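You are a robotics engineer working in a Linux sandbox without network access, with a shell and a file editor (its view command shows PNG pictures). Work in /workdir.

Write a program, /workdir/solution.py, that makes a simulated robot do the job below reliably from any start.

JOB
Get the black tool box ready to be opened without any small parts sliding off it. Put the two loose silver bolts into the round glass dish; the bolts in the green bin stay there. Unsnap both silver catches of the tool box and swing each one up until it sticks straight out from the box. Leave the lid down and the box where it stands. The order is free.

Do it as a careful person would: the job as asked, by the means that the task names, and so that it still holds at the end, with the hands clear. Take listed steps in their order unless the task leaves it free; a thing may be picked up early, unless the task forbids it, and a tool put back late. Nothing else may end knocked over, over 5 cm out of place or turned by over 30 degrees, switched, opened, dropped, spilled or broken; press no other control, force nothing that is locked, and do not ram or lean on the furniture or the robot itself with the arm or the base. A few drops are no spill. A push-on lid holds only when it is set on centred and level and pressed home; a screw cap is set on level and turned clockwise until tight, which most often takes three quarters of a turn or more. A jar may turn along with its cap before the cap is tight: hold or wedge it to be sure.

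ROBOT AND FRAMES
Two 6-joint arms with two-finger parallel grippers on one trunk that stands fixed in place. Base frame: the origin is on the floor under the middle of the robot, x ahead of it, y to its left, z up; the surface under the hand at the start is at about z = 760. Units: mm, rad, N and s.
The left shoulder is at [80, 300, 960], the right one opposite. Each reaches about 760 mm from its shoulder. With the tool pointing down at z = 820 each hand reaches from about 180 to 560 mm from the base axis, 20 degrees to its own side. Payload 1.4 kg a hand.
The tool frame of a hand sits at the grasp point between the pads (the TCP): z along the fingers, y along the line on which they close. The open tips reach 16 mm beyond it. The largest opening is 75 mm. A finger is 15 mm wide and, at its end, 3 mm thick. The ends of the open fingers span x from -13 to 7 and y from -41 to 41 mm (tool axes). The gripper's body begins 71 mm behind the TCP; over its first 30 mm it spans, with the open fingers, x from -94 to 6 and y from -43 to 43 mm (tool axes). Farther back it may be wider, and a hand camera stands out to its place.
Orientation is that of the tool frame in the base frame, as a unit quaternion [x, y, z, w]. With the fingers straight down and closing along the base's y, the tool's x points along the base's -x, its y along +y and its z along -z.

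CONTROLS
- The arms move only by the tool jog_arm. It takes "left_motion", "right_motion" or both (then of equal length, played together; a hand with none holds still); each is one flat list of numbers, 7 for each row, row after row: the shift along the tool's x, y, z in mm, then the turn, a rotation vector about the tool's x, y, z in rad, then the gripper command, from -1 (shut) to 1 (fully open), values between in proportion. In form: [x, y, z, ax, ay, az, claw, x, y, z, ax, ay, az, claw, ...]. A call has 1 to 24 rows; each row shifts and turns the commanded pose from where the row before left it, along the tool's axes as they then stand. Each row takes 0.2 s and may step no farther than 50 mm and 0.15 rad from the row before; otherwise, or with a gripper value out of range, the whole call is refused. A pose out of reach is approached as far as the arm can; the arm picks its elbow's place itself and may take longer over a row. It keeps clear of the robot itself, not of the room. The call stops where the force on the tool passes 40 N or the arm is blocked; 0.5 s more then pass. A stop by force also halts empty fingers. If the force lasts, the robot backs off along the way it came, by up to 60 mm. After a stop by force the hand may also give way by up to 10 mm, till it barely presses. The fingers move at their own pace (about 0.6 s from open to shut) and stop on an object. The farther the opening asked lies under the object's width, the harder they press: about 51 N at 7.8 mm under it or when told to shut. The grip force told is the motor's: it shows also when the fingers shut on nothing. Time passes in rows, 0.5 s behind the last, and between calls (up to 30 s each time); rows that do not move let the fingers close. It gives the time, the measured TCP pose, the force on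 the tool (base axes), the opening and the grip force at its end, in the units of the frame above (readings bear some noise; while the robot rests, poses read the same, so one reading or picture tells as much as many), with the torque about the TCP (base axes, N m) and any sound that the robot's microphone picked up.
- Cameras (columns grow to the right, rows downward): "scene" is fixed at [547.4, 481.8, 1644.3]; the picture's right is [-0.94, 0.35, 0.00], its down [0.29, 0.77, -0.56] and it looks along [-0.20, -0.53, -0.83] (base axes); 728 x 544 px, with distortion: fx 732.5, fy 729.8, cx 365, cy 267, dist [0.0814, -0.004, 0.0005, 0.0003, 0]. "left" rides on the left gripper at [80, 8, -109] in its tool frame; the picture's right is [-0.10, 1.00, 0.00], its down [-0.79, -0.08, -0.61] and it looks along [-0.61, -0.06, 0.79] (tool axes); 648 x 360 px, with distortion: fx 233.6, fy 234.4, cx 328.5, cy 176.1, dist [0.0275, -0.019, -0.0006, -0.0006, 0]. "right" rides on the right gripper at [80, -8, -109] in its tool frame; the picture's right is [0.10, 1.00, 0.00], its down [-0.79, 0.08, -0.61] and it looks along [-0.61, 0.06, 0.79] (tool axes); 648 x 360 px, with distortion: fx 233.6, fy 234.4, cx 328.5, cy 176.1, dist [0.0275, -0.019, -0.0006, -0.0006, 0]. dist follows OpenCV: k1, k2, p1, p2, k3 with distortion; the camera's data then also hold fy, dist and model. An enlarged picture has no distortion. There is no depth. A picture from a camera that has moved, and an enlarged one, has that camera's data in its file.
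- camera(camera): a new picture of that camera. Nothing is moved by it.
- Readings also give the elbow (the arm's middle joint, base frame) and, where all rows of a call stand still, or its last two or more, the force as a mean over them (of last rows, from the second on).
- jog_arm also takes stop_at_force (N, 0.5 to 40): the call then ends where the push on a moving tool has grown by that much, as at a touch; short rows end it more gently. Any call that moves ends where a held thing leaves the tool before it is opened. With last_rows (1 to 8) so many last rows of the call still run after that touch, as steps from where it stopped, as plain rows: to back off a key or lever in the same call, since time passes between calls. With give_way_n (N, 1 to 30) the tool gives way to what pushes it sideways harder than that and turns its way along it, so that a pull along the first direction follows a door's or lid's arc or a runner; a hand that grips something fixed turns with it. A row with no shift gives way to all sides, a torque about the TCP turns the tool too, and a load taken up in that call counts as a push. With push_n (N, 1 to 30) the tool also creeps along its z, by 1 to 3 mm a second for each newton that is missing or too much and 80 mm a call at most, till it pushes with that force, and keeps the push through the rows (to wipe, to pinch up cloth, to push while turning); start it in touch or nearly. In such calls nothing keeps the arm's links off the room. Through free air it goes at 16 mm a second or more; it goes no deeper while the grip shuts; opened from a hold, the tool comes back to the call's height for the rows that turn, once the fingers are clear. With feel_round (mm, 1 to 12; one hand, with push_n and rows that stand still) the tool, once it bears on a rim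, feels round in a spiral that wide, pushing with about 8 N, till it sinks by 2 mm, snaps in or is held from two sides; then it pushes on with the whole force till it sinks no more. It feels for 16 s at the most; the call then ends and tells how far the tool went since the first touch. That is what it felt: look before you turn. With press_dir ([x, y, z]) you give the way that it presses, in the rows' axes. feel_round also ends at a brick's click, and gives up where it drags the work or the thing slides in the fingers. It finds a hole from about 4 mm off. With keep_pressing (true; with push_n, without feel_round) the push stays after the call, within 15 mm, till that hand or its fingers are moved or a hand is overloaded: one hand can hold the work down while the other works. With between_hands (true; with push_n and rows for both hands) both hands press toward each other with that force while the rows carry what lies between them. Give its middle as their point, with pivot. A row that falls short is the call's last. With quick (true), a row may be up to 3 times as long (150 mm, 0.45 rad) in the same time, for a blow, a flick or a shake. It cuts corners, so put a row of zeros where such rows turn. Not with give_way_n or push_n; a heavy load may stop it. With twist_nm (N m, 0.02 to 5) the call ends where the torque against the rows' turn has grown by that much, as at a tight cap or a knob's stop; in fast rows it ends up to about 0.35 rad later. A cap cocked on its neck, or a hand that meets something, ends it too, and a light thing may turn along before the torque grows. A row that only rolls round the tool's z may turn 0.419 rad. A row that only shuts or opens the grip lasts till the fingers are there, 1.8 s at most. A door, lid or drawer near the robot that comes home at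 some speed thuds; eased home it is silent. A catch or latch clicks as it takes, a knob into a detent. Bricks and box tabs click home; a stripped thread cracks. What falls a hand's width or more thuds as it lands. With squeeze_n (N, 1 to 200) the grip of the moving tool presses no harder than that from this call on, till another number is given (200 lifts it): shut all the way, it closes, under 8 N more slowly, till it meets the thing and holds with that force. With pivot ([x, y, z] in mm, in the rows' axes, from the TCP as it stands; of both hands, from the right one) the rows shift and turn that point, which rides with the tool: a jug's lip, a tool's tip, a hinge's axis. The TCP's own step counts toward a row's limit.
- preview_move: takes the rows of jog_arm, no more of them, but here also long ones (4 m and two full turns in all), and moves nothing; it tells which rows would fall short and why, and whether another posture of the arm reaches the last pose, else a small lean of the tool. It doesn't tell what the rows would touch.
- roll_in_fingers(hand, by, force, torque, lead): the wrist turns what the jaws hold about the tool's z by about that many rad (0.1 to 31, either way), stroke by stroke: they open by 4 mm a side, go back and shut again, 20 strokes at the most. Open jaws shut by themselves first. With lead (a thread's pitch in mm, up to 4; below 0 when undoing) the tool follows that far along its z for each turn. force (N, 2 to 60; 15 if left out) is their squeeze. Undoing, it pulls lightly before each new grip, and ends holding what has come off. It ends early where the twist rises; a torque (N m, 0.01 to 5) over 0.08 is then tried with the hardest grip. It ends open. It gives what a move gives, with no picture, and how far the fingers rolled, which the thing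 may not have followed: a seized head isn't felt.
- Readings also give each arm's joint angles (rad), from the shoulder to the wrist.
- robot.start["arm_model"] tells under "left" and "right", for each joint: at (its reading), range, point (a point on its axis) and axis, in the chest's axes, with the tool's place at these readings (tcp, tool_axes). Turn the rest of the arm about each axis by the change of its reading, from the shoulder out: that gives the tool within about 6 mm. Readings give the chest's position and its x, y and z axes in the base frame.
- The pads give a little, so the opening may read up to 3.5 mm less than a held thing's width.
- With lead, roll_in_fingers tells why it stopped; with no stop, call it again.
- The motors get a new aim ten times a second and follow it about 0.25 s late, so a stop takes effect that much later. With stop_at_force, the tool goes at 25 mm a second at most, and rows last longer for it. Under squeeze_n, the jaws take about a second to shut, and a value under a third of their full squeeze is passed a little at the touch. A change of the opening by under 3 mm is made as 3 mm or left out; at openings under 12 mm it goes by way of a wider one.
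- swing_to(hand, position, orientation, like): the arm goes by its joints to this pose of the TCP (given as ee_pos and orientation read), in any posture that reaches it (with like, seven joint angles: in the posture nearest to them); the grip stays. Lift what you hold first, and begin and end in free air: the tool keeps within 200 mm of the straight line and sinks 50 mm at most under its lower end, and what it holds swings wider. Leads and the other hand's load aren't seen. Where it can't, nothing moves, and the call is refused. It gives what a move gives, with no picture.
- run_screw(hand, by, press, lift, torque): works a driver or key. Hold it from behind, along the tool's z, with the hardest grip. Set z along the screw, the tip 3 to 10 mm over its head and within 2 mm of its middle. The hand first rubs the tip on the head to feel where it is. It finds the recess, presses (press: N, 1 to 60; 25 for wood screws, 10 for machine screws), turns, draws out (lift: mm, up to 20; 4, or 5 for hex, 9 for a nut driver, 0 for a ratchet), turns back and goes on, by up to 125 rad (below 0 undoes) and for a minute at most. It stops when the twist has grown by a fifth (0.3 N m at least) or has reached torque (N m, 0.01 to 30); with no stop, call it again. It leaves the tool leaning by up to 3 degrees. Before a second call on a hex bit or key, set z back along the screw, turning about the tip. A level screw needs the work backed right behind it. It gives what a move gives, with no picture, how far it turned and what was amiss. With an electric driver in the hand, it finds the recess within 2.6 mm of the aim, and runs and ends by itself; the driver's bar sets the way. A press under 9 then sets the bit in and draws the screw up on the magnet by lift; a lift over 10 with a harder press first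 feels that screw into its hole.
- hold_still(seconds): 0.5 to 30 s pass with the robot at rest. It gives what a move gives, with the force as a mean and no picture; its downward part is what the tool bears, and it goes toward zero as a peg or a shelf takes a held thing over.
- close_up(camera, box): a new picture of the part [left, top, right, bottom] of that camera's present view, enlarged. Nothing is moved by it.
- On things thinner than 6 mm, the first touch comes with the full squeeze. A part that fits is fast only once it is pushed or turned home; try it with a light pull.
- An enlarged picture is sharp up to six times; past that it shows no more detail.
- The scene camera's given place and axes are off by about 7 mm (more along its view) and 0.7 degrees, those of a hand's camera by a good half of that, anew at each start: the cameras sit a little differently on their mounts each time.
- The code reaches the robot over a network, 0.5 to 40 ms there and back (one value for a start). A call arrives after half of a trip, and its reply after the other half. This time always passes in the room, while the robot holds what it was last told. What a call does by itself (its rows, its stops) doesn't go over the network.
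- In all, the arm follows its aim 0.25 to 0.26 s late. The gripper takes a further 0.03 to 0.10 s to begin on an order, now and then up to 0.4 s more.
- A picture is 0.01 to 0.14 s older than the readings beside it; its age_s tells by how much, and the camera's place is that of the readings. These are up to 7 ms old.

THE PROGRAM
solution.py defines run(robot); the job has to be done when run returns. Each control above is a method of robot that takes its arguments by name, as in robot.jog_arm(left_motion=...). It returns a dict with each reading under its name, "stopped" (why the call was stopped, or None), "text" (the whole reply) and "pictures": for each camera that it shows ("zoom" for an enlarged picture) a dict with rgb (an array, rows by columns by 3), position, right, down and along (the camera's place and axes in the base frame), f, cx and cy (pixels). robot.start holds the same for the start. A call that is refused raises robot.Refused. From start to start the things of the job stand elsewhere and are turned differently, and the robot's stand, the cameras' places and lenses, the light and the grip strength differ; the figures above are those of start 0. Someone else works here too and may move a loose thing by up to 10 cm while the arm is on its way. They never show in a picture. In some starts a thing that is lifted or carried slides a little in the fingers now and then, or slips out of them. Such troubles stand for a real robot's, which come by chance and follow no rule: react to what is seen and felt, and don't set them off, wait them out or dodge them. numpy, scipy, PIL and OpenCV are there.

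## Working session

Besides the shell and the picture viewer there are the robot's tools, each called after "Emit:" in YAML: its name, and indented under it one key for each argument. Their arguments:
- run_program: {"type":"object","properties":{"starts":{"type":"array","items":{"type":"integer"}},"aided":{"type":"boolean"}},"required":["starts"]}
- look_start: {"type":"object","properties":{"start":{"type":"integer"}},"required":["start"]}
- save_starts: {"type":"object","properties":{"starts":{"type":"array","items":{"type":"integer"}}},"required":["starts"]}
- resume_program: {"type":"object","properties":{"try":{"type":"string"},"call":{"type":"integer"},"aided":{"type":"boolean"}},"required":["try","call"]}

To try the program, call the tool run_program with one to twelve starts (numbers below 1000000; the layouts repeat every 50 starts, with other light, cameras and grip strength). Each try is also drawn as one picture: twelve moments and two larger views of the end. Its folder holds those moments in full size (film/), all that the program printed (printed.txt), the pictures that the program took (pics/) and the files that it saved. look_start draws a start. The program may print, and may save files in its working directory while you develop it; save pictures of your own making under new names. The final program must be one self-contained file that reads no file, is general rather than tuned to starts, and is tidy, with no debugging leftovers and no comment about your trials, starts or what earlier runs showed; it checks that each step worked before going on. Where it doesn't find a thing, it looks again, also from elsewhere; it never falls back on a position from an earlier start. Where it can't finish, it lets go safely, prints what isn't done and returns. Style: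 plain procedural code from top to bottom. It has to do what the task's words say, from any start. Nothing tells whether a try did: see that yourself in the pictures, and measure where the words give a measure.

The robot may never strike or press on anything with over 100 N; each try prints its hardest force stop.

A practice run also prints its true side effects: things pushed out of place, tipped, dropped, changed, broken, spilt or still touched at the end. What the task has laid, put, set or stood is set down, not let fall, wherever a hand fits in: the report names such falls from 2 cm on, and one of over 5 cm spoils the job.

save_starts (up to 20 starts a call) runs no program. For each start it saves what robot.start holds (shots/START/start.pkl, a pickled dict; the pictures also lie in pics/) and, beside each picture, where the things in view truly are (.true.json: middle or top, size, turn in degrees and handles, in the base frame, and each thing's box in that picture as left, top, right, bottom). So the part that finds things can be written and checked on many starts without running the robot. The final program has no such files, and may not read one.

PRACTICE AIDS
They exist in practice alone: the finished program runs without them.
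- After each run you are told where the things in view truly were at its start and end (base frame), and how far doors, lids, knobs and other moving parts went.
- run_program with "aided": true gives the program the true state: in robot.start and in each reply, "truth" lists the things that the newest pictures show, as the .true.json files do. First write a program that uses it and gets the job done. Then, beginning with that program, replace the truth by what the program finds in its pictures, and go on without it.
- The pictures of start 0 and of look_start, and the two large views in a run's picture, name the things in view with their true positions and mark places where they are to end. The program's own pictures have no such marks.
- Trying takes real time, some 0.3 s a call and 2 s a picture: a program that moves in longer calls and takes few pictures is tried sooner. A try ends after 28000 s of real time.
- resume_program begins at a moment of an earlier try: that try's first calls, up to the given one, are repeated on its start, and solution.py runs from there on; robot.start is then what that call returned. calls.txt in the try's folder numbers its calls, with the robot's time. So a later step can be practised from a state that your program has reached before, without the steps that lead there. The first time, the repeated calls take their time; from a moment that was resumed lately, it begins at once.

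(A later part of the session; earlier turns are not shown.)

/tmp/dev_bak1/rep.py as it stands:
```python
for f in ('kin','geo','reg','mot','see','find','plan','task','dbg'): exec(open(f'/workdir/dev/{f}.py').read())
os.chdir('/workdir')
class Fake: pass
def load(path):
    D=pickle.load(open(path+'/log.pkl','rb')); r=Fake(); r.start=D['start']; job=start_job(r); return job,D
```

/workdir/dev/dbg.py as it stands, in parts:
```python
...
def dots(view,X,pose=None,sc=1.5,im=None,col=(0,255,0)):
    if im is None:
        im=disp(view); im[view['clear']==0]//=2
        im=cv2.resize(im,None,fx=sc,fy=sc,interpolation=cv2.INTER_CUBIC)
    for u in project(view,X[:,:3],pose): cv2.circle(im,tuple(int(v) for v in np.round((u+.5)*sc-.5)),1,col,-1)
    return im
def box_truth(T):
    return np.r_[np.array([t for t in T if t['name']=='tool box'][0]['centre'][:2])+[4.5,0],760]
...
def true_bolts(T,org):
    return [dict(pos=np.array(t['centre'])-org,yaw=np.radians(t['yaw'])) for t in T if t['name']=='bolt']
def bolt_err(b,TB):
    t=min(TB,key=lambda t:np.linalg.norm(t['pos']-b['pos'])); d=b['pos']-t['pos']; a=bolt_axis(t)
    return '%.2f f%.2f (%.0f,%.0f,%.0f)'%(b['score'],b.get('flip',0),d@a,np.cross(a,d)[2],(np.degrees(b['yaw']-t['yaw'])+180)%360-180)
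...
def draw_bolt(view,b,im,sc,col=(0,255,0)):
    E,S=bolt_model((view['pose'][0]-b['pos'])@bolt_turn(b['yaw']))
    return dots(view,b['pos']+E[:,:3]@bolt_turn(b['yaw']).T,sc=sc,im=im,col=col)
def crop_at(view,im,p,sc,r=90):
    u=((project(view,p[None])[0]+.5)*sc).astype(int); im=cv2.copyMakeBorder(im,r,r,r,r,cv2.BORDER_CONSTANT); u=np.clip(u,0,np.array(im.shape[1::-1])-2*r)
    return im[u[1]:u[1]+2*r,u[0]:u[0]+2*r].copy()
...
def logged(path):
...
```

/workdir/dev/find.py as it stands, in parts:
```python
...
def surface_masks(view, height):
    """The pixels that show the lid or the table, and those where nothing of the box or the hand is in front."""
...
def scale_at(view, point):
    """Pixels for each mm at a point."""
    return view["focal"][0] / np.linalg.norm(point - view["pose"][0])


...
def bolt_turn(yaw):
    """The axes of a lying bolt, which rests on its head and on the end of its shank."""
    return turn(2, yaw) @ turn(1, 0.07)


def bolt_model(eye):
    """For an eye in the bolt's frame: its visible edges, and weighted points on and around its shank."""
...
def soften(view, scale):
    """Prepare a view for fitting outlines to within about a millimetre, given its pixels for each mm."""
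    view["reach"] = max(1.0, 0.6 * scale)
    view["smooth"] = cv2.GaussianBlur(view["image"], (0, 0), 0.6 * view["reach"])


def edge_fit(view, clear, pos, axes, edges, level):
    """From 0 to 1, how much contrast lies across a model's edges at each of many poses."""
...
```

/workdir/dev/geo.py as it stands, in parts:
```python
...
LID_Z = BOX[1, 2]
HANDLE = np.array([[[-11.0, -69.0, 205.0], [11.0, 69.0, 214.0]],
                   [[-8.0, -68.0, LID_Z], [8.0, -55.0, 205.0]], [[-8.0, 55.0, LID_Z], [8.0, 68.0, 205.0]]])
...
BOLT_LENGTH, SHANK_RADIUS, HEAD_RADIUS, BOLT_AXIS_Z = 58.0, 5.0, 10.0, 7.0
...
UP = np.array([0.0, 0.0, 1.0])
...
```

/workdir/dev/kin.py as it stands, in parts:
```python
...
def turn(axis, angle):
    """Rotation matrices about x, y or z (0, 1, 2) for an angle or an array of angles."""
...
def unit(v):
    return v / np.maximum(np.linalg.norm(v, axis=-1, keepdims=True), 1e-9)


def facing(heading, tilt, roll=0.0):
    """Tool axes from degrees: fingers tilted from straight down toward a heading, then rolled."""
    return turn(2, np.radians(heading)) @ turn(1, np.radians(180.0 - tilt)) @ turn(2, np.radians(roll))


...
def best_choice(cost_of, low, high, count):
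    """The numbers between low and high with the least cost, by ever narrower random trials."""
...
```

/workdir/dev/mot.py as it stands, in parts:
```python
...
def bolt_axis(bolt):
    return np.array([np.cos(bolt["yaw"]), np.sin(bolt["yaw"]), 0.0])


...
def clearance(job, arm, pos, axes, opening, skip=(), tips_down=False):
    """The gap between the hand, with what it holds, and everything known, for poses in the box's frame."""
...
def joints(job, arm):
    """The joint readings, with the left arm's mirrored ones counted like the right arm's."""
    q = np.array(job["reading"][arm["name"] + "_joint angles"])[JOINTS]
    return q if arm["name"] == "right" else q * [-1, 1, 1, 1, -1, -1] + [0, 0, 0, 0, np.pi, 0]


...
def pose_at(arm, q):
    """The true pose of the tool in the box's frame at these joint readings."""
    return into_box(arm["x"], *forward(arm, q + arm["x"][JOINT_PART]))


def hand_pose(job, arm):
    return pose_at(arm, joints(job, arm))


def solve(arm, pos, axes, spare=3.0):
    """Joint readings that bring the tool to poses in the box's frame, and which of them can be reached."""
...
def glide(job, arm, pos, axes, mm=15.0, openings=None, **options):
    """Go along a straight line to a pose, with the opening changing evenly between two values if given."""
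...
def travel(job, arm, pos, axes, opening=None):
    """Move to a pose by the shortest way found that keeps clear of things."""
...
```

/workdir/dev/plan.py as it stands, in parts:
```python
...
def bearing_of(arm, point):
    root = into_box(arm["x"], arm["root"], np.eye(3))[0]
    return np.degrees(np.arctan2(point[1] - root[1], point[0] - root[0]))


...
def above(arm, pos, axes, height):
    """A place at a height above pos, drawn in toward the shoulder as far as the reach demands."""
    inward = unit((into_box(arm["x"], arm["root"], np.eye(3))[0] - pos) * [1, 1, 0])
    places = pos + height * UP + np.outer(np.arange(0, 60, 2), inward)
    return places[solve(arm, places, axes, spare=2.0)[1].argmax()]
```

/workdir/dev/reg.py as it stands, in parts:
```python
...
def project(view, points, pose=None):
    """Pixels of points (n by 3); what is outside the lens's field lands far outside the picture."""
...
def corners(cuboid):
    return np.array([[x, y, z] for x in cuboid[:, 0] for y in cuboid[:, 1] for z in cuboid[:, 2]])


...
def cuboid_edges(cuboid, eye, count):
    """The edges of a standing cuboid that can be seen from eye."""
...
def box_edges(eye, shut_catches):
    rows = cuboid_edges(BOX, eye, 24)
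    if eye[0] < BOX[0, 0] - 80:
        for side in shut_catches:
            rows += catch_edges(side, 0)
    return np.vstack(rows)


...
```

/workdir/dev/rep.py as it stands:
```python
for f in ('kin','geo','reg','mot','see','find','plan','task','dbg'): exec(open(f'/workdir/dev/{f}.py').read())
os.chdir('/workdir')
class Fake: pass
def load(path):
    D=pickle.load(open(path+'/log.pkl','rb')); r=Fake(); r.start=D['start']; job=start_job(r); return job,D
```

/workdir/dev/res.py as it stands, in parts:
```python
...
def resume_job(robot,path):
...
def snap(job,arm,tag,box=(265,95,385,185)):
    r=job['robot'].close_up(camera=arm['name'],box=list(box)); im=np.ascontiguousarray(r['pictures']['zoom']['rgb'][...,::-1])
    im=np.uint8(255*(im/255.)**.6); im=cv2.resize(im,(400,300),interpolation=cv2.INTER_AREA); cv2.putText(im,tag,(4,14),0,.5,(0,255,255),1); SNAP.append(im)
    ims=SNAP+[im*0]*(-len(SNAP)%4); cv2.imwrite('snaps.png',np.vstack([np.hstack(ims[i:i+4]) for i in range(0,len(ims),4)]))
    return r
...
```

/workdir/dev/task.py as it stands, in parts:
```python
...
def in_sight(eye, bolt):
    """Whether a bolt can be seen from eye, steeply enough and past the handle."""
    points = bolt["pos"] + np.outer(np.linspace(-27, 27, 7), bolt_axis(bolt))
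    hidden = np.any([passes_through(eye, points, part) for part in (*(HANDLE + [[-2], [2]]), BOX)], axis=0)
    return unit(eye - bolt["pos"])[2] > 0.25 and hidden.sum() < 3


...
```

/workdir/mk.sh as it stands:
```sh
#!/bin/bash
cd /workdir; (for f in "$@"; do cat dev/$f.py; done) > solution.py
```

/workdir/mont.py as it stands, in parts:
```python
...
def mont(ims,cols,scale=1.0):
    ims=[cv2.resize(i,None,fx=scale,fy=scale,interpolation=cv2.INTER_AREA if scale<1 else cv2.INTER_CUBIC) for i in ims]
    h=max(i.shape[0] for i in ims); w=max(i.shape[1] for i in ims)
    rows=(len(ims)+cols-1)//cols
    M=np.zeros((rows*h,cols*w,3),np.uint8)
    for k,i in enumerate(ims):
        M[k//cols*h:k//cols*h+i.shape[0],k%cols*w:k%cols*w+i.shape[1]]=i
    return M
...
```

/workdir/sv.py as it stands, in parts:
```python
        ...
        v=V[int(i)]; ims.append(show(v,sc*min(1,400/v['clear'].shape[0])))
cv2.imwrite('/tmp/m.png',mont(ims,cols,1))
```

View /workdir/runs/020_start26/snaps.png

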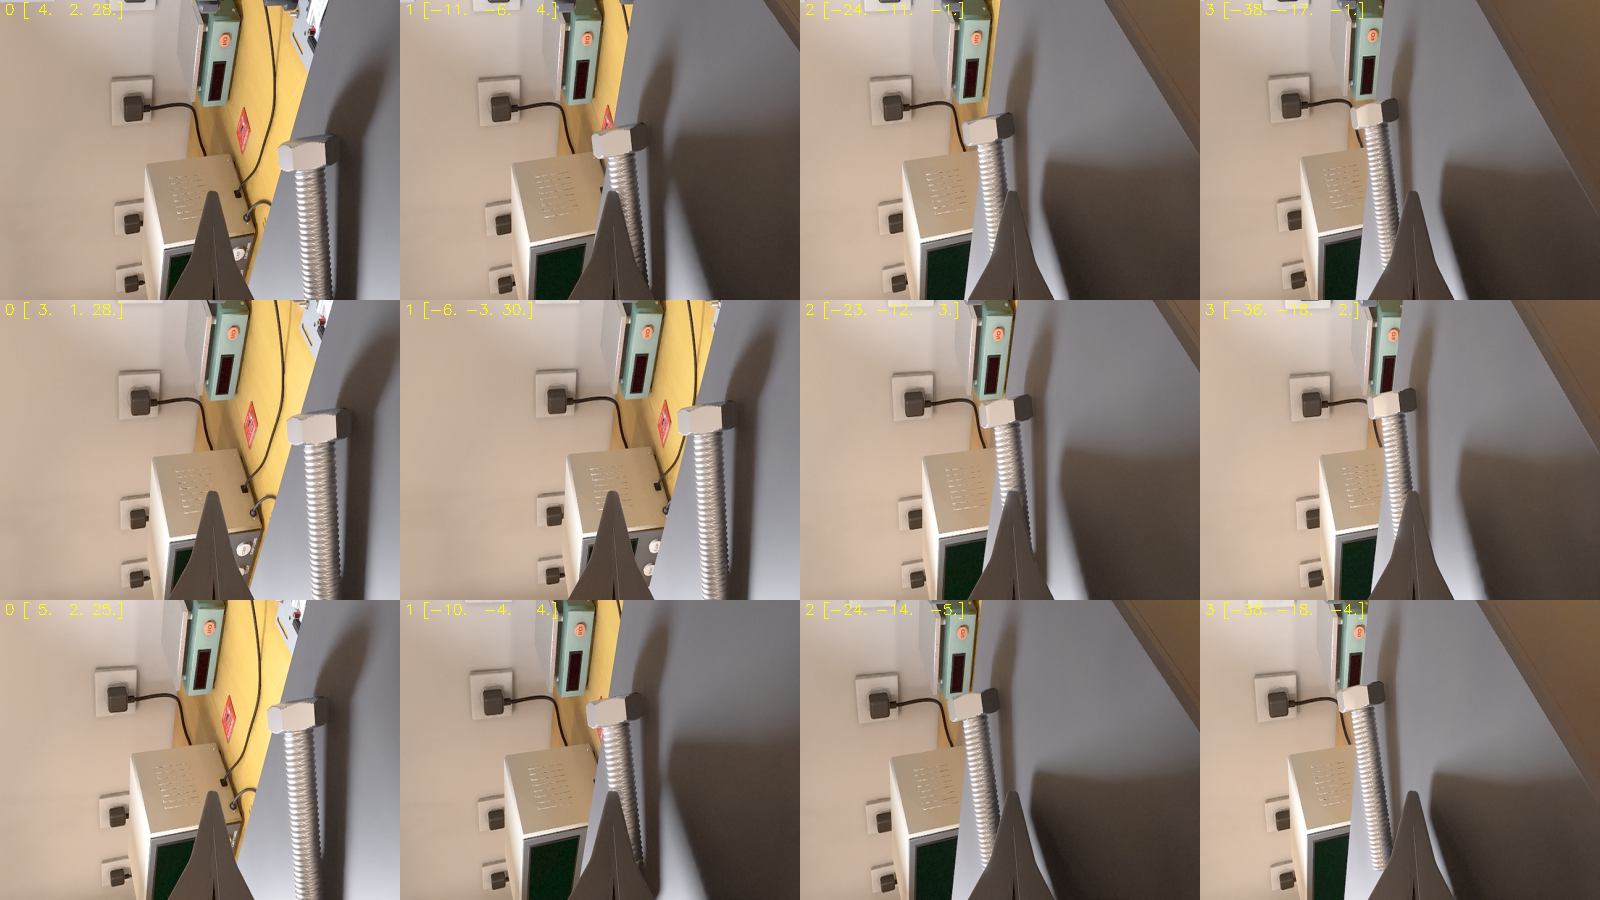

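```bash
cd /workdir && sed -n 40,70p runs/020_start26/calls.txt | cut -c1-200
```

```text
40 71.0 s camera
41 76.6 s jog_arm
42 77.8 s jog_arm
43 78.5 s jog_arm
44 79.3 s jog_arm
45 80.8 s jog_arm
46 80.8 s close_up
47 82.1 s jog_arm
48 82.1 s close_up
49 83.5 s jog_arm
50 83.5 s close_up
51 84.7 s jog_arm
52 84.7 s close_up
53 86.4 s jog_arm
54 87.7 s jog_arm
55 88.8 s jog_arm
56 89.5 s jog_arm
57 90.2 s jog_arm
58 90.9 s jog_arm
59 91.6 s jog_arm
60 92.3 s jog_arm
61 94.3 s jog_arm
62 94.3 s close_up
63 95.6 s jog_arm
64 95.6 s close_up
65 96.8 s jog_arm
66 96.8 s close_up
67 98.0 s jog_arm
68 98.0 s close_up
69 99.8 s jog_arm
70 100.9 s jog_arm
```

View /workdir/runs/020_start26/film.png

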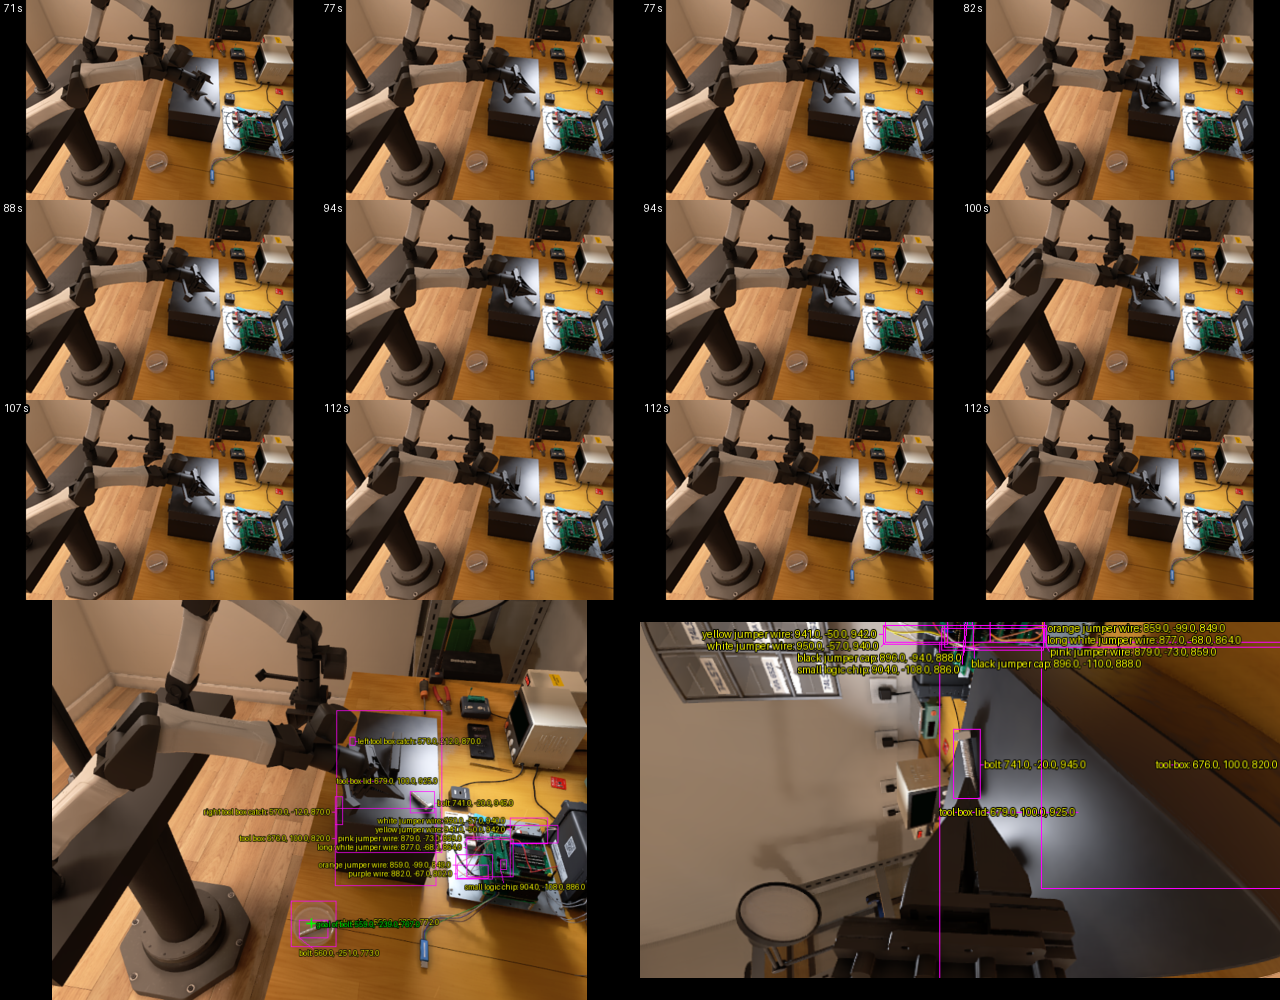

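```bash
cd /workdir && cat > dev/e11.py <<'E'
def truth_bolt(r,near):
    org=np.array([679.5,100,760.]); B=[dict(pos=np.array(t['centre'])-org,yaw=np.radians(t['yaw'])) for t in r['truth'] if t['name']=='bolt']
    return min(B,key=lambda b:np.linalg.norm(b['pos']-near))
def st(job,arm,pos,tag):
    print(tag,'cmd',pose_at(arm,arm['aim'])[0]-pos,'is',hand_pose(job,arm)[0]-pos,'lag',np.degrees(arm['aim']-joints(job,arm)),'F',job['reading']['right_force'])
def run(robot):
    job=resume_job(robot,'018_start26'); arm=job['right']; b=job['bolts'][0]
    for trial,(beyond,press,roll,dh,op) in enumerate(((14,8,-90,-8,0),(14,8,90,8,20),(14,14,70,8,10))):
        d=turn(2,np.radians(bearing_of(arm,b['pos'])))[:,0]
        tip=b['pos']-4*bolt_axis(b)+beyond*d; tip[2]=LID_Z+8
        for tilt in range(40,80):
            axes=facing(bearing_of(arm,tip)+dh,tilt,roll); pos=tip-16*axes[:,2]+axes[:,1]*np.sign(axes[2,1])*op/2
            if solve(arm,pos,axes,3)[1] and solve(arm,pos+20*UP,axes,1)[1]: break
        print('tilt',tilt,'clear',clearance(job,arm,pos,axes,op,[b],True))
        travel(job,arm,above(arm,pos,axes,45),axes,op)
        glide(job,arm,pos+18*UP,axes,10); st(job,arm,pos,'near')
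        glide(job,arm,pos-press*UP,axes,5)
        for k in range(4):
            if k: glide(job,arm,pos-press*UP-k*12*d,axes,4)
            r=snap(job,arm,'%d %s'%(k,(hand_pose(job,arm)[0]-pos).round()),(245,80,405,200)); t=truth_bolt(r,b['pos']); st(job,arm,pos,'%s %.0f'%(t['pos'][:2],np.degrees(t['yaw'])))
        glide(job,arm,pos+45*UP-45*d,axes,10); b.update(t)
E
./mk.sh kin geo reg mot see find plan task res e11
```

```text
(no output)
```

Emit:
resume_program:
  try: "018_start26"
  call: 40
  aided: true

```text
start 26: the program ran to its end; ended at 109 s after 33 calls; force stops 0; side effects: none; picture: runs/021_start26/film.png
truly, at the start (base frame, mm): bolt middle [739.0, -22.0, 945.0], turned 131.0 degrees; glass dish middle [559.0, -239.0, 772.0], turned 159.0 degrees; bolt middle [610.0, 23.0, 945.0], turned -151.0 degrees; right tool box catch middle [569.0, -12.0, 870.0], turned to -0.0 degrees (shut 0.0, open 100.0); left tool box catch middle [569.0, 212.0, 870.0], turned to -0.0 degrees (shut 0.0, open 100.0); tool box lid middle [679.0, 100.0, 925.0], turned to -0.0 degrees (shut 0.0, open 105.0); tool box middle [675.0, 100.0, 820.0], turned -90.0 degrees; debug probe middle [778.0, -254.0, 764.0], turned -90.0 degrees
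truly, at the end (base frame, mm): bolt middle [678.0, -41.0, 944.0], turned 121.0 degrees; glass dish middle [559.0, -239.0, 772.0], turned 159.0 degrees; bolt middle [560.0, -251.0, 773.0], turned -149.0 degrees; right tool box catch middle [569.0, -12.0, 870.0], turned to -0.0 degrees (shut 0.0, open 100.0); left tool box catch middle [569.0, 212.0, 870.0], turned to -0.0 degrees (shut 0.0, open 100.0); tool box lid middle [679.0, 100.0, 925.0], turned to -0.0 degrees (shut 0.0, open 105.0); orange jumper wire middle [859.0, -99.0, 849.0]; long white jumper wire middle [877.0, -68.0, 864.0]; tool box middle [676.0, 100.0, 820.0], turned -90.0 degrees; pink jumper wire middle [879.0, -73.0, 859.0]; small logic chip middle [904.0, -108.0, 886.0], turned -90.0 degrees; yellow jumper wire middle [941.0, -50.0, 942.0]; purple wire middle [882.0, -67.0, 802.0]; white jumper wire middle [950.0, -57.0, 940.0]; red jumper wire middle [944.0, -106.0, 916.0]; interface board middle [939.0, -75.0, 889.0], turned -90.0 degrees
truly, parts that move: right tool box catch turns from 0 (shut) to 100 (open) degrees: -0 at the start, -0 to -0 on the way, -0 at the end; left tool box catch turns from 0 (shut) to 100 (open) degrees: -0 at the start, -0 to -0 on the way, -0 at the end; tool box lid turns from 0 (shut) to 105 (open) degrees: -0 at the start, -0 to -0 on the way, -0 at the end
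tilt 68 clear -0.5387255464032705
near cmd [ 0.  0. 18.] is [-0.9 -1.1 25.4] lag [ 0.   0.7  0.1 -0.7 -0.1 -0.3] F [-6.6, -4.3, 0.7]
[  59.5 -122. ] 131 cmd [ 0.  0. -8.] is [ 5.6  2.4 28.3] lag [ 0.   1.   1.9  2.6 -0.1 -0.4] F [8.3, 4.2, 5.4]
[  59.5 -122. ] 131 cmd [-11.1  -4.5  -8. ] is [-2.3 -1.8 28.1] lag [ 0.2  0.5  2.   4.   0.1 -0.6] F [14.6, 6.9, 2.6]
[  60.5 -121. ] 130 cmd [-22.2  -9.   -8. ] is [-16.3  -9.5   0.7] lag [ 0.3 -0.6  1.3  1.7  0.1 -0.3] F [7.4, 3.5, 0.9]
[  60.5 -121. ] 130 cmd [-33.4 -13.5  -8. ] is [-27.4 -15.    0.1] lag [ 0.4 -0.5  1.2  1.3  0.1 -0.7] F [7.8, 4.0, 0.9]
tilt 71 clear 9.188617393842293
near cmd [ 0. -0. 18.] is [-0.2  0.6 22.7] lag [-0.1 -0.4  1.7 -1.2 -0.   0.3] F [-7.0, -2.1, 0.0]
[  63.5 -120. ] 129 cmd [ 0. -0. -8.] is [2.8 2.4 7.4] lag [-0.1 -0.2  1.7  1.3  0.3  0.3] F [-1.9, 1.0, 1.6]
[  56.5 -123. ] 129 cmd [-11.1  -4.6  -8. ] is [-7.  -1.1  6. ] lag [-0.1 -0.6  1.9  1.5  0.2  0.3] F [10.7, 4.5, 0.9]
[  48.5 -128. ] 127 cmd [-22.2  -9.2  -8. ] is [-16.7  -8.3   4.7] lag [ 0.1 -0.5  1.6  1.7  0.   0.2] F [8.6, 3.8, 0.4]
[  37.5 -131. ] 126 cmd [-33.3 -13.7  -8. ] is [-28.3 -11.4   4.1] lag [-0.1 -0.4  1.5  1.4 -0.1  0.2] F [7.1, 2.8, 0.6]
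tilt 64 clear 17.256987051663742
near cmd [-0.  0. 18.] is [ 0.8 -2.3 27.3] lag [ 0.2 -0.5  2.8 -1.8  0.2 -0.3] F [5.8, 1.6, 2.2]
[  37.5 -129. ] 123 cmd [ -0.   0. -14.] is [5.7 1.1 2.6] lag [ 0.1 -0.3  2.1  1.   0.4 -0.3] F [-0.6, -0.3, 1.6]
[  29.5 -132. ] 122 cmd [-11.1  -4.6 -14. ] is [-2.9 -3.4  3.6] lag [ 0.1 -0.3  1.8  2.   0.1 -0.3] F [11.4, 3.2, 2.9]
[  17.5 -136. ] 122 cmd [-22.2  -9.1 -14. ] is [-13.9  -7.9   3.1] lag [ 0.1 -0.2  1.6  2.  -0.  -0.3] F [14.3, 3.4, 1.0]
[   6.5 -139. ] 122 cmd [-33.3 -13.7 -14. ] is [-25.1 -11.1   2.4] lag [-0.1 -0.3  1.7  1.8 -0.2 -0.4] F [8.0, 2.3, 1.7]
```

View /workdir/runs/021_start26/snaps.png

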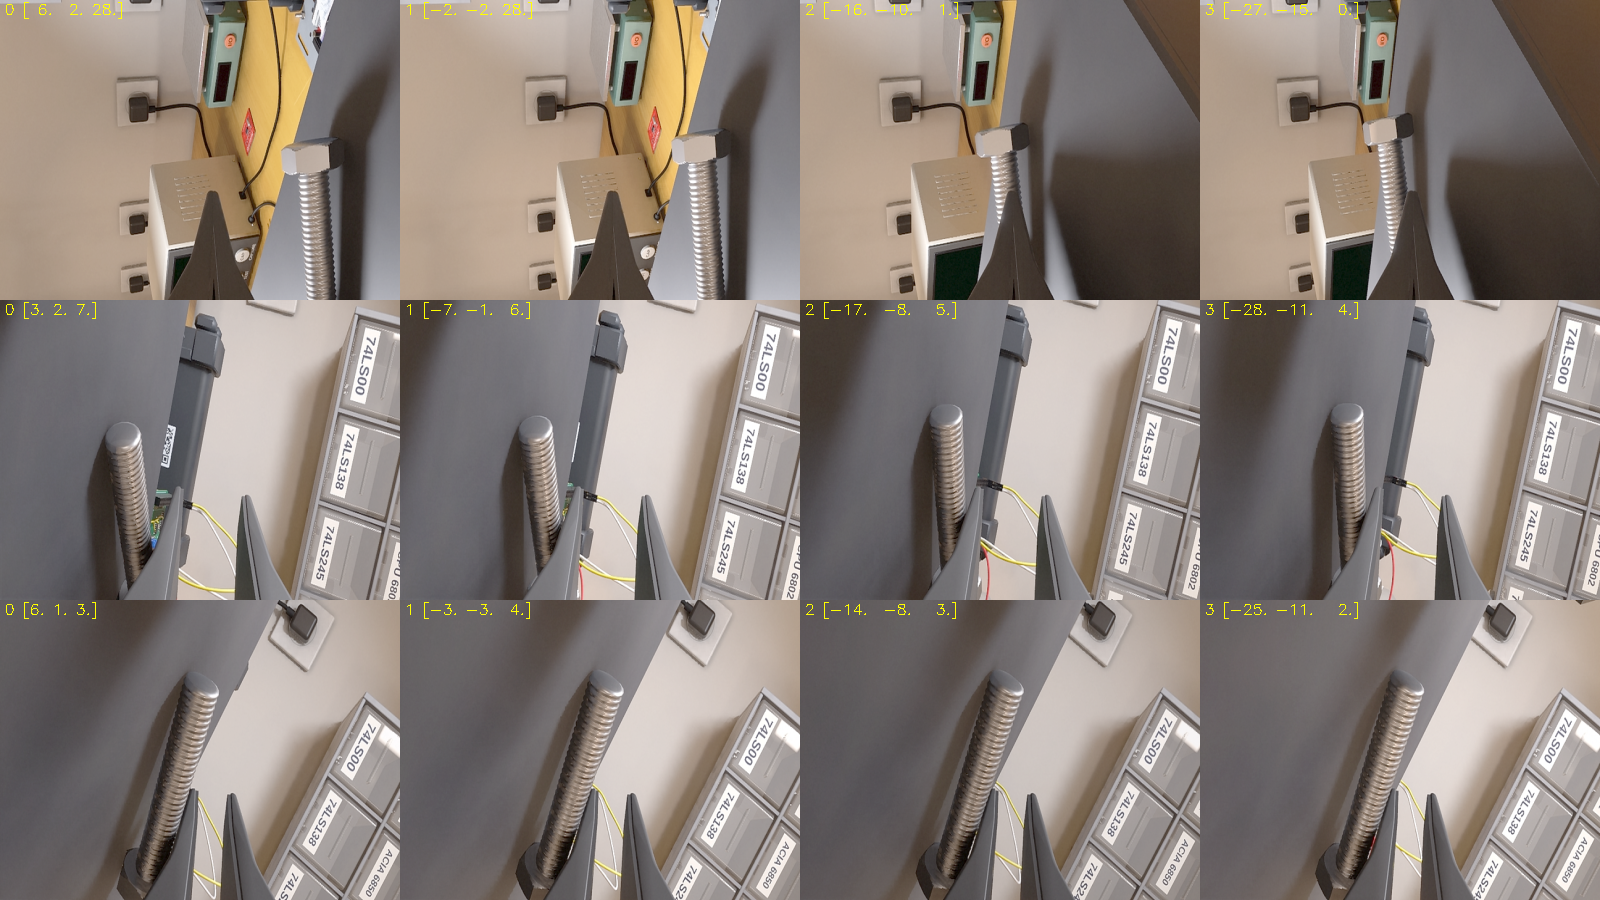

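```bash
cd /workdir && cat > /tmp/t22.py <<'E'
exec(open('/workdir/dev/rep.py').read())
for s in (25,32,22):
    D=pickle.load(open('runs/018_start%d/log.pkl'%s,'rb')); last=None
    for i,l in enumerate(D['log']):
        T=[t for t in l['truth'] if t['name']=='tool box lid']
        if T and T[0]['centre']!=last: last=T[0]['centre']; print(s,i,l['read']['t'],l['tag'],last)
E
python3 /tmp/t22.py; grep "catch\|work" runs/018_start25/notes.txt runs/018_start32/notes.txt | cut -d: -f2; grep -h "work" runs/018_start*/notes.txt | cut -c7-16 | sort | uniq -c
```

```text
25 0 4.4 calibrate/look [579.0, 0.0, 925.0]
25 14 107.6 measure_catch/look [580.0, -6.0, 925.0]
25 16 124.9 measure_catch/look [580.0, -5.0, 925.0]
32 0 4.7 calibrate/look [629.0, 100.0, 925.0]
32 11 91.7 find_loose_bolts/look_at_lid [626.0, 99.0, 925.0]
32 20 182.2 measure_catch/look [625.0, 99.0, 925.0]
32 28 245.8 measure_catch/look [624.0, 99.0, 925.0]
22 0 4.3 calibrate/look [679.0, 100.0, 925.0]
22 45 347.5 measure_catch/look [678.0, 100.0, 925.0]
22 55 419.4 measure_catch/look [677.0, 100.0, 925.0]
107.6 catch right #14 3.6 0.97
122.4 work True 29.8 [ 0.7 -1.4  0.6]
124.9 catch right #16 31.1 0.99
142.5 work True 29.8 [ 1.  -1.1 -2. ]
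145.1 catch right #18 91.8 0.61
161.2 catch left #22 1.0 0.97
175.1 work True 29.8 [-0.4  1.3 -0.6]
177.6 catch left #24 31.0 0.99
193.0 work True 29.8 [-1.4  1.  -3.4]
195.7 catch left #26 88.2 0.63
141.7 catch right #16 0.7 0.98
159.4 work True 29.7 [ 0.7 -1.7 -0.5]
162.0 catch right #18 31.7 0.99
179.5 work True 29.7 [ 0.  -0.3 -1. ]
182.2 catch right #20 87.5 0.65
198.3 catch left #24 0.0 0.98
219.6 work True 29.7 [-0.1  1.3 -1.2]
222.1 catch left #26 34.3 0.99
243.1 work True 29.7 [0.9 0.1 1.2]
245.8 catch left #28 89.8 0.58
     30 work True 
```

```bash
cd /workdir && cat > /tmp/t23.py <<'E'
exec(open('/workdir/dev/rep.py').read())
H=[]; 
for r in sorted(glob.glob('runs/016_*')+glob.glob('runs/018_*')):
    V=logged(r); seen=[]
    for v in V:
        org=box_truth(v['truth']) if any(t['name']=='tool box' for t in v['truth']) else v['org']
        if v['cam']=='scene':
            TB=true_bolts(v['truth'],org); F=[b for b in v['found'] if b['score']>.68]
            key=tuple(np.round([t['pos'] for t in TB]).ravel())
            if key not in seen and TB: print(r[5:],v['i'],[bolt_err(b,TB) for b in F],'miss' if len(F)<sum(t['pos'][2]>150 for t in TB) else '')
            seen.append(key)
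        if 'hover' in v['tag']:
            w={k:v[k] for k in ('image','clear','focal','centre','dist','pose','path','i','tag')}; w['image']=w['image'].astype(np.float16); w.update(TB=true_bolts(v['truth'],org),F=F,tcp=pose_at(v['arm']|{'x':v['x']},v['q'])[0]); H.append(w)
pickle.dump(H,open('/tmp/hovers.pkl','wb')); print(len(H))
E
python3 /tmp/t23.py
```

```text
016_start11 4 ['1.15 f0.38 (-3,3,-0)', '1.03 f0.08 (1,0,2)'] 
016_start11 9 ['1.03 f0.09 (0,1,-0)'] 
016_start11 11 ['1.03 f0.23 (1,1,1)'] 
016_start2 4 ['1.00 f0.33 (1,1,1)', '0.82 f0.03 (1,1,0)'] 
016_start2 9 ['1.00 f0.33 (-4,1,1)'] 
018_start22 4 ['0.89 f0.36 (-1,1,1)', '0.84 f0.28 (0,-1,1)'] 
018_start22 9 ['0.83 f0.28 (1,2,0)'] 
018_start22 21 ['1.09 f0.53 (1,-0,-4)'] 
018_start22 23 ['0.89 f0.37 (1,-2,-3)'] 
018_start22 25 ['0.89 f0.30 (0,-3,-4)'] 
018_start24 4 ['1.06 f0.34 (1,-0,1)', '0.92 f0.26 (-1,-0,1)'] 
018_start24 11 ['0.92 f0.25 (3,3,1)'] 
018_start24 13 ['0.79 f0.18 (4,2,2)'] 
018_start24 15 ['0.88 f0.37 (1,-2,-4)'] 
018_start24 21 ['0.81 f0.37 (1,1,-3)'] 
018_start24 27 ['1.01 f0.23 (2,-1,-2)'] 
018_start25 4 ['0.99 f0.27 (0,0,1)', '0.81 f0.28 (1,0,-1)'] 
018_start25 9 ['0.82 f0.27 (2,-1,-0)'] 
018_start26 4 ['0.94 f0.40 (-0,1,0)', '0.87 f0.24 (-2,2,1)'] 
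018_start26 9 ['0.94 f0.37 (-4,2,1)'] 
018_start26 11 ['1.00 f0.47 (0,4,0)'] 
018_start26 13 ['0.88 f0.35 (-1,-1,1)'] 
018_start3 4 ['1.02 f0.15 (0,-0,-0)', '1.01 f0.18 (0,1,2)'] 
018_start3 9 ['1.02 f0.16 (2,2,2)'] 
018_start3 23 ['1.02 f0.17 (-1,1,2)'] 
018_start3 25 ['1.02 f0.19 (1,2,2)'] 
018_start3 29 ['1.01 f0.18 (-2,1,1)'] 
018_start32 4 ['1.00 f0.32 (-2,3,0)', '0.89 f0.43 (-0,0,3)'] 
018_start32 9 ['0.90 f0.45 (1,1,2)'] 
018_start32 11 ['0.95 f0.44 (0,3,3)'] 
018_start34 4 ['1.06 f0.21 (2,-1,1)', '0.95 f0.34 (-0,-0,2)'] 
018_start34 9 ['0.96 f0.34 (5,1,2)'] 
018_start34 11 ['0.78 f0.36 (7,2,0)'] 
018_start34 23 ['0.69 f0.07 (-6,-7,-10)'] 
018_start34 25 ['0.68 f0.06 (-3,-12,6)'] 
018_start34 27 ['0.69 f0.07 (-6,-7,-11)'] 
018_start34 29 ['0.69 f0.06 (-4,-12,5)'] 
018_start5 4 ['1.08 f0.20 (1,-0,1)', '1.01 f0.33 (1,1,0)'] 
018_start5 9 ['1.11 f0.21 (-2,-2,1)'] 
018_start5 12 [] 
70
```

```bash
cd /workdir && cat > /tmp/t24.py <<'E'
exec(open('/workdir/dev/rep.py').read())
ims=[]
for r,idx in (('018_start34',(4,)),('018_start25',(4,9,10)),('018_start32',(4,10)),('018_start24',(4,12,22))):
    V=logged('runs/'+r)
    for i in idx:
        v=V[i]; 
        if r=='018_start34': print([[ (t['name'],t['centre']) for t in V[k]['truth'] if 'box' in t['name'] or t['name']=='bolt'] for k in (4,9)])
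        P=project(v,np.vstack([corners(h) for h in HANDLE])); lo=np.clip(P.min(0)-25,0,None); hi=np.minimum(P.max(0)+25,v['clear'].shape[::-1]); sc=min(520/(hi-lo)[0],400/(hi-lo)[1])
        im=cv2.resize(np.uint8(np.clip(v['image'][...,::-1]*1.4,0,255)),None,fx=sc,fy=sc,interpolation=cv2.INTER_CUBIC)
        dots(v,np.vstack(sum((cuboid_edges(p,v['pose'][0],10) for p in HANDLE),[])),sc=sc,im=im,col=(255,200,0)); dots(v,box_edges(v['pose'][0],[]),sc=sc,im=im)
        im=im[int(lo[1]*sc):,int(lo[0]*sc):][:400,:520]; im=cv2.copyMakeBorder(im,0,400-im.shape[0],0,520-im.shape[1],cv2.BORDER_CONSTANT); cv2.putText(im,'%s %d'%(r,i),(5,16),0,.5,(0,255,255),1); ims.append(im)
cv2.imwrite('/tmp/m.png',mont(ims,3,1))
E
python3 /tmp/t24.py
```

```text
[[('bolt', [730.0, -31.0, 945.0]), ('bolt', [660.0, -92.0, 945.0]), ('right tool box catch', [569.0, -62.0, 870.0]), ('left tool box catch', [569.0, 162.0, 870.0]), ('tool box lid', [679.0, 50.0, 925.0]), ('tool box', [675.0, 50.0, 820.0])], [('bolt', [730.0, -31.0, 945.0]), ('bolt', [584.0, -265.0, 770.0]), ('right tool box catch', [569.0, -62.0, 870.0]), ('left tool box catch', [569.0, 162.0, 870.0]), ('tool box lid', [679.0, 50.0, 925.0]), ('tool box', [676.0, 50.0, 820.0])]]
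```

View /tmp/m.png

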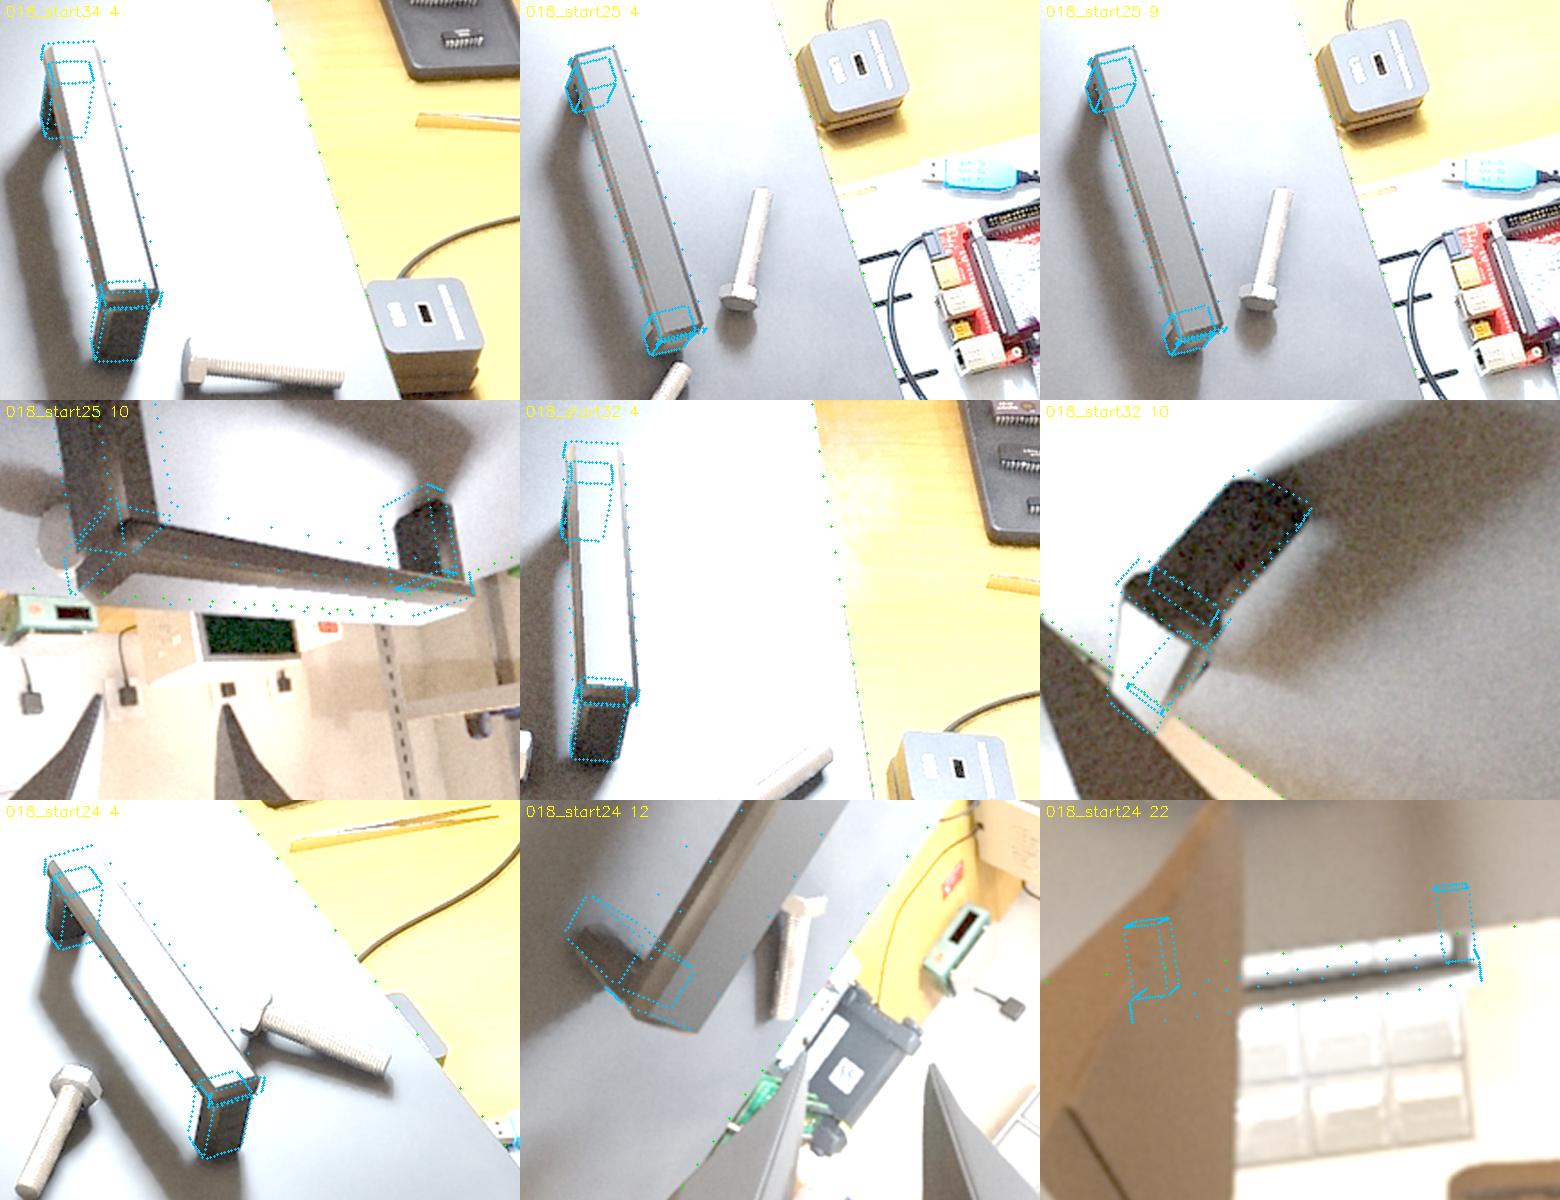

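```bash
cd /workdir && cat > /tmp/t25.py <<'E'
exec(open('/workdir/dev/rep.py').read())
H=pickle.load(open('/tmp/hovers.pkl','rb')); seen=set(); ims=[]
for v in H:
    v['image']=v['image'].astype(np.float32)
    b=min(v['TB'],key=lambda b:np.linalg.norm(b['pos']-v['tcp'])); b=dict(b,pos=np.r_[b['pos'][:2],LID_Z+BOLT_AXIS_Z])
    key=(v['path'],tuple(b['pos'].round(-1)))
    if key in seen: continue
    seen.add(key)
    eye=v['pose'][0]; soften(v,scale_at(v,b['pos'])); clear=surface_masks(v,LID_Z)[1]
    E,S=bolt_model((eye-b['pos'])@bolt_turn(b['yaw'])); s=unit(b['pos']-eye); l=unit(np.cross(UP,s)); u=np.cross(s,l)
    def cost(t): return -edge_fit(v,clear,b['pos']+t[:,:1]*l+t[:,1:2]*u,bolt_turn(b['yaw']+t[:,2]),E,10)
    best,c=best_choice(cost,(-9,-9,-.06),(9,9,.06),6000)
    print(v['path'][5:],v['i'],'R %.0f'%np.linalg.norm((b['pos']+[box_truth(pickle.load(open(v['path']+'/log.pkl','rb'))['start']['truth'])[0]-60,0,0])[:1]),'dip %.0f'%np.degrees(-np.arcsin(s[2])),'left %.1f up %.1f'%tuple(best[:2]),'fit %.2f'%-c,'vis',in_sight(eye,b))
    im=draw_bolt(v,dict(pos=b['pos']+best[0]*l+best[1]*u,yaw=b['yaw']+best[2]),None,1.5); ims.append(crop_at(v,im,b['pos'],1.5))
cv2.imwrite('/tmp/m.png',mont(ims,8,1))
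E
python3 /tmp/t25.py
```

```text
016_start11 5 R 556 dip 17 left -1.5 up 0.0 fit 0.69 vis True
016_start11 10 R 510 dip 57 left -1.4 up -2.5 fit 0.45 vis True
016_start2 5 R 603 dip 21 left -0.7 up -2.5 fit 0.66 vis True
016_start2 10 R 540 dip 28 left -0.6 up 1.6 fit 0.70 vis True
018_start22 5 R 560 dip 30 left 0.9 up -1.0 fit 0.86 vis True
018_start22 10 R 696 dip 25 left 0.5 up 1.1 fit 0.79 vis True
018_start22 22 R 680 dip 27 left -1.0 up 1.1 fit 0.48 vis True
018_start22 24 R 697 dip 26 left -2.5 up 1.3 fit 0.66 vis True
018_start24 5 R 462 dip 33 left -0.8 up 0.9 fit 0.73 vis True
018_start24 12 R 577 dip 42 left -1.3 up 3.5 fit 0.72 vis True
018_start24 14 R 592 dip 33 left -1.7 up 4.6 fit 0.71 vis True
018_start24 16 R 597 dip 30 left -3.9 up 3.9 fit 0.79 vis True
018_start24 25 R 597 dip 34 left 0.7 up -0.2 fit 0.66 vis True
018_start24 28 R 443 dip 41 left -1.6 up 1.9 fit 0.88 vis True
018_start25 5 R 503 dip 36 left 0.3 up -0.0 fit 0.80 vis True
018_start25 10 R 570 dip 24 left 2.5 up 2.8 fit 0.35 vis False
018_start26 5 R 550 dip 23 left -1.4 up -1.3 fit 0.76 vis True
018_start26 10 R 678 dip 24 left -2.2 up 0.1 fit 0.70 vis True
018_start26 12 R 697 dip 22 left 3.1 up -2.3 fit 0.67 vis True
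018_start26 14 R 712 dip 17 left 0.4 up -0.1 fit 0.61 vis True
018_start3 5 R 552 dip 23 left 0.1 up 0.3 fit 0.80 vis True
018_start3 10 R 675 dip 41 left 0.4 up 1.4 fit 0.55 vis True
018_start32 5 R 517 dip 22 left -3.0 up 1.9 fit 0.71 vis True
018_start32 10 R 632 dip 26 left 0.7 up 1.6 fit 0.80 vis True
018_start32 12 R 637 dip 25 left 2.3 up 0.4 fit 0.71 vis True
018_start34 5 R 600 dip 39 left -2.1 up 1.5 fit 0.83 vis True
018_start34 10 R 669 dip 27 left 1.8 up 3.3 fit 0.70 vis True
018_start34 12 R 672 dip 36 left 1.8 up 4.7 fit 0.67 vis True
018_start34 24 R 669 dip 24 left -1.0 up 2.2 fit 0.32 vis False
018_start34 26 R 669 dip 23 left 0.4 up 2.6 fit 0.33 vis False
018_start5 5 R 678 dip 20 left 0.1 up 2.4 fit 0.40 vis True
018_start5 10 R 597 dip 17 left -1.7 up 0.3 fit 0.70 vis True
```

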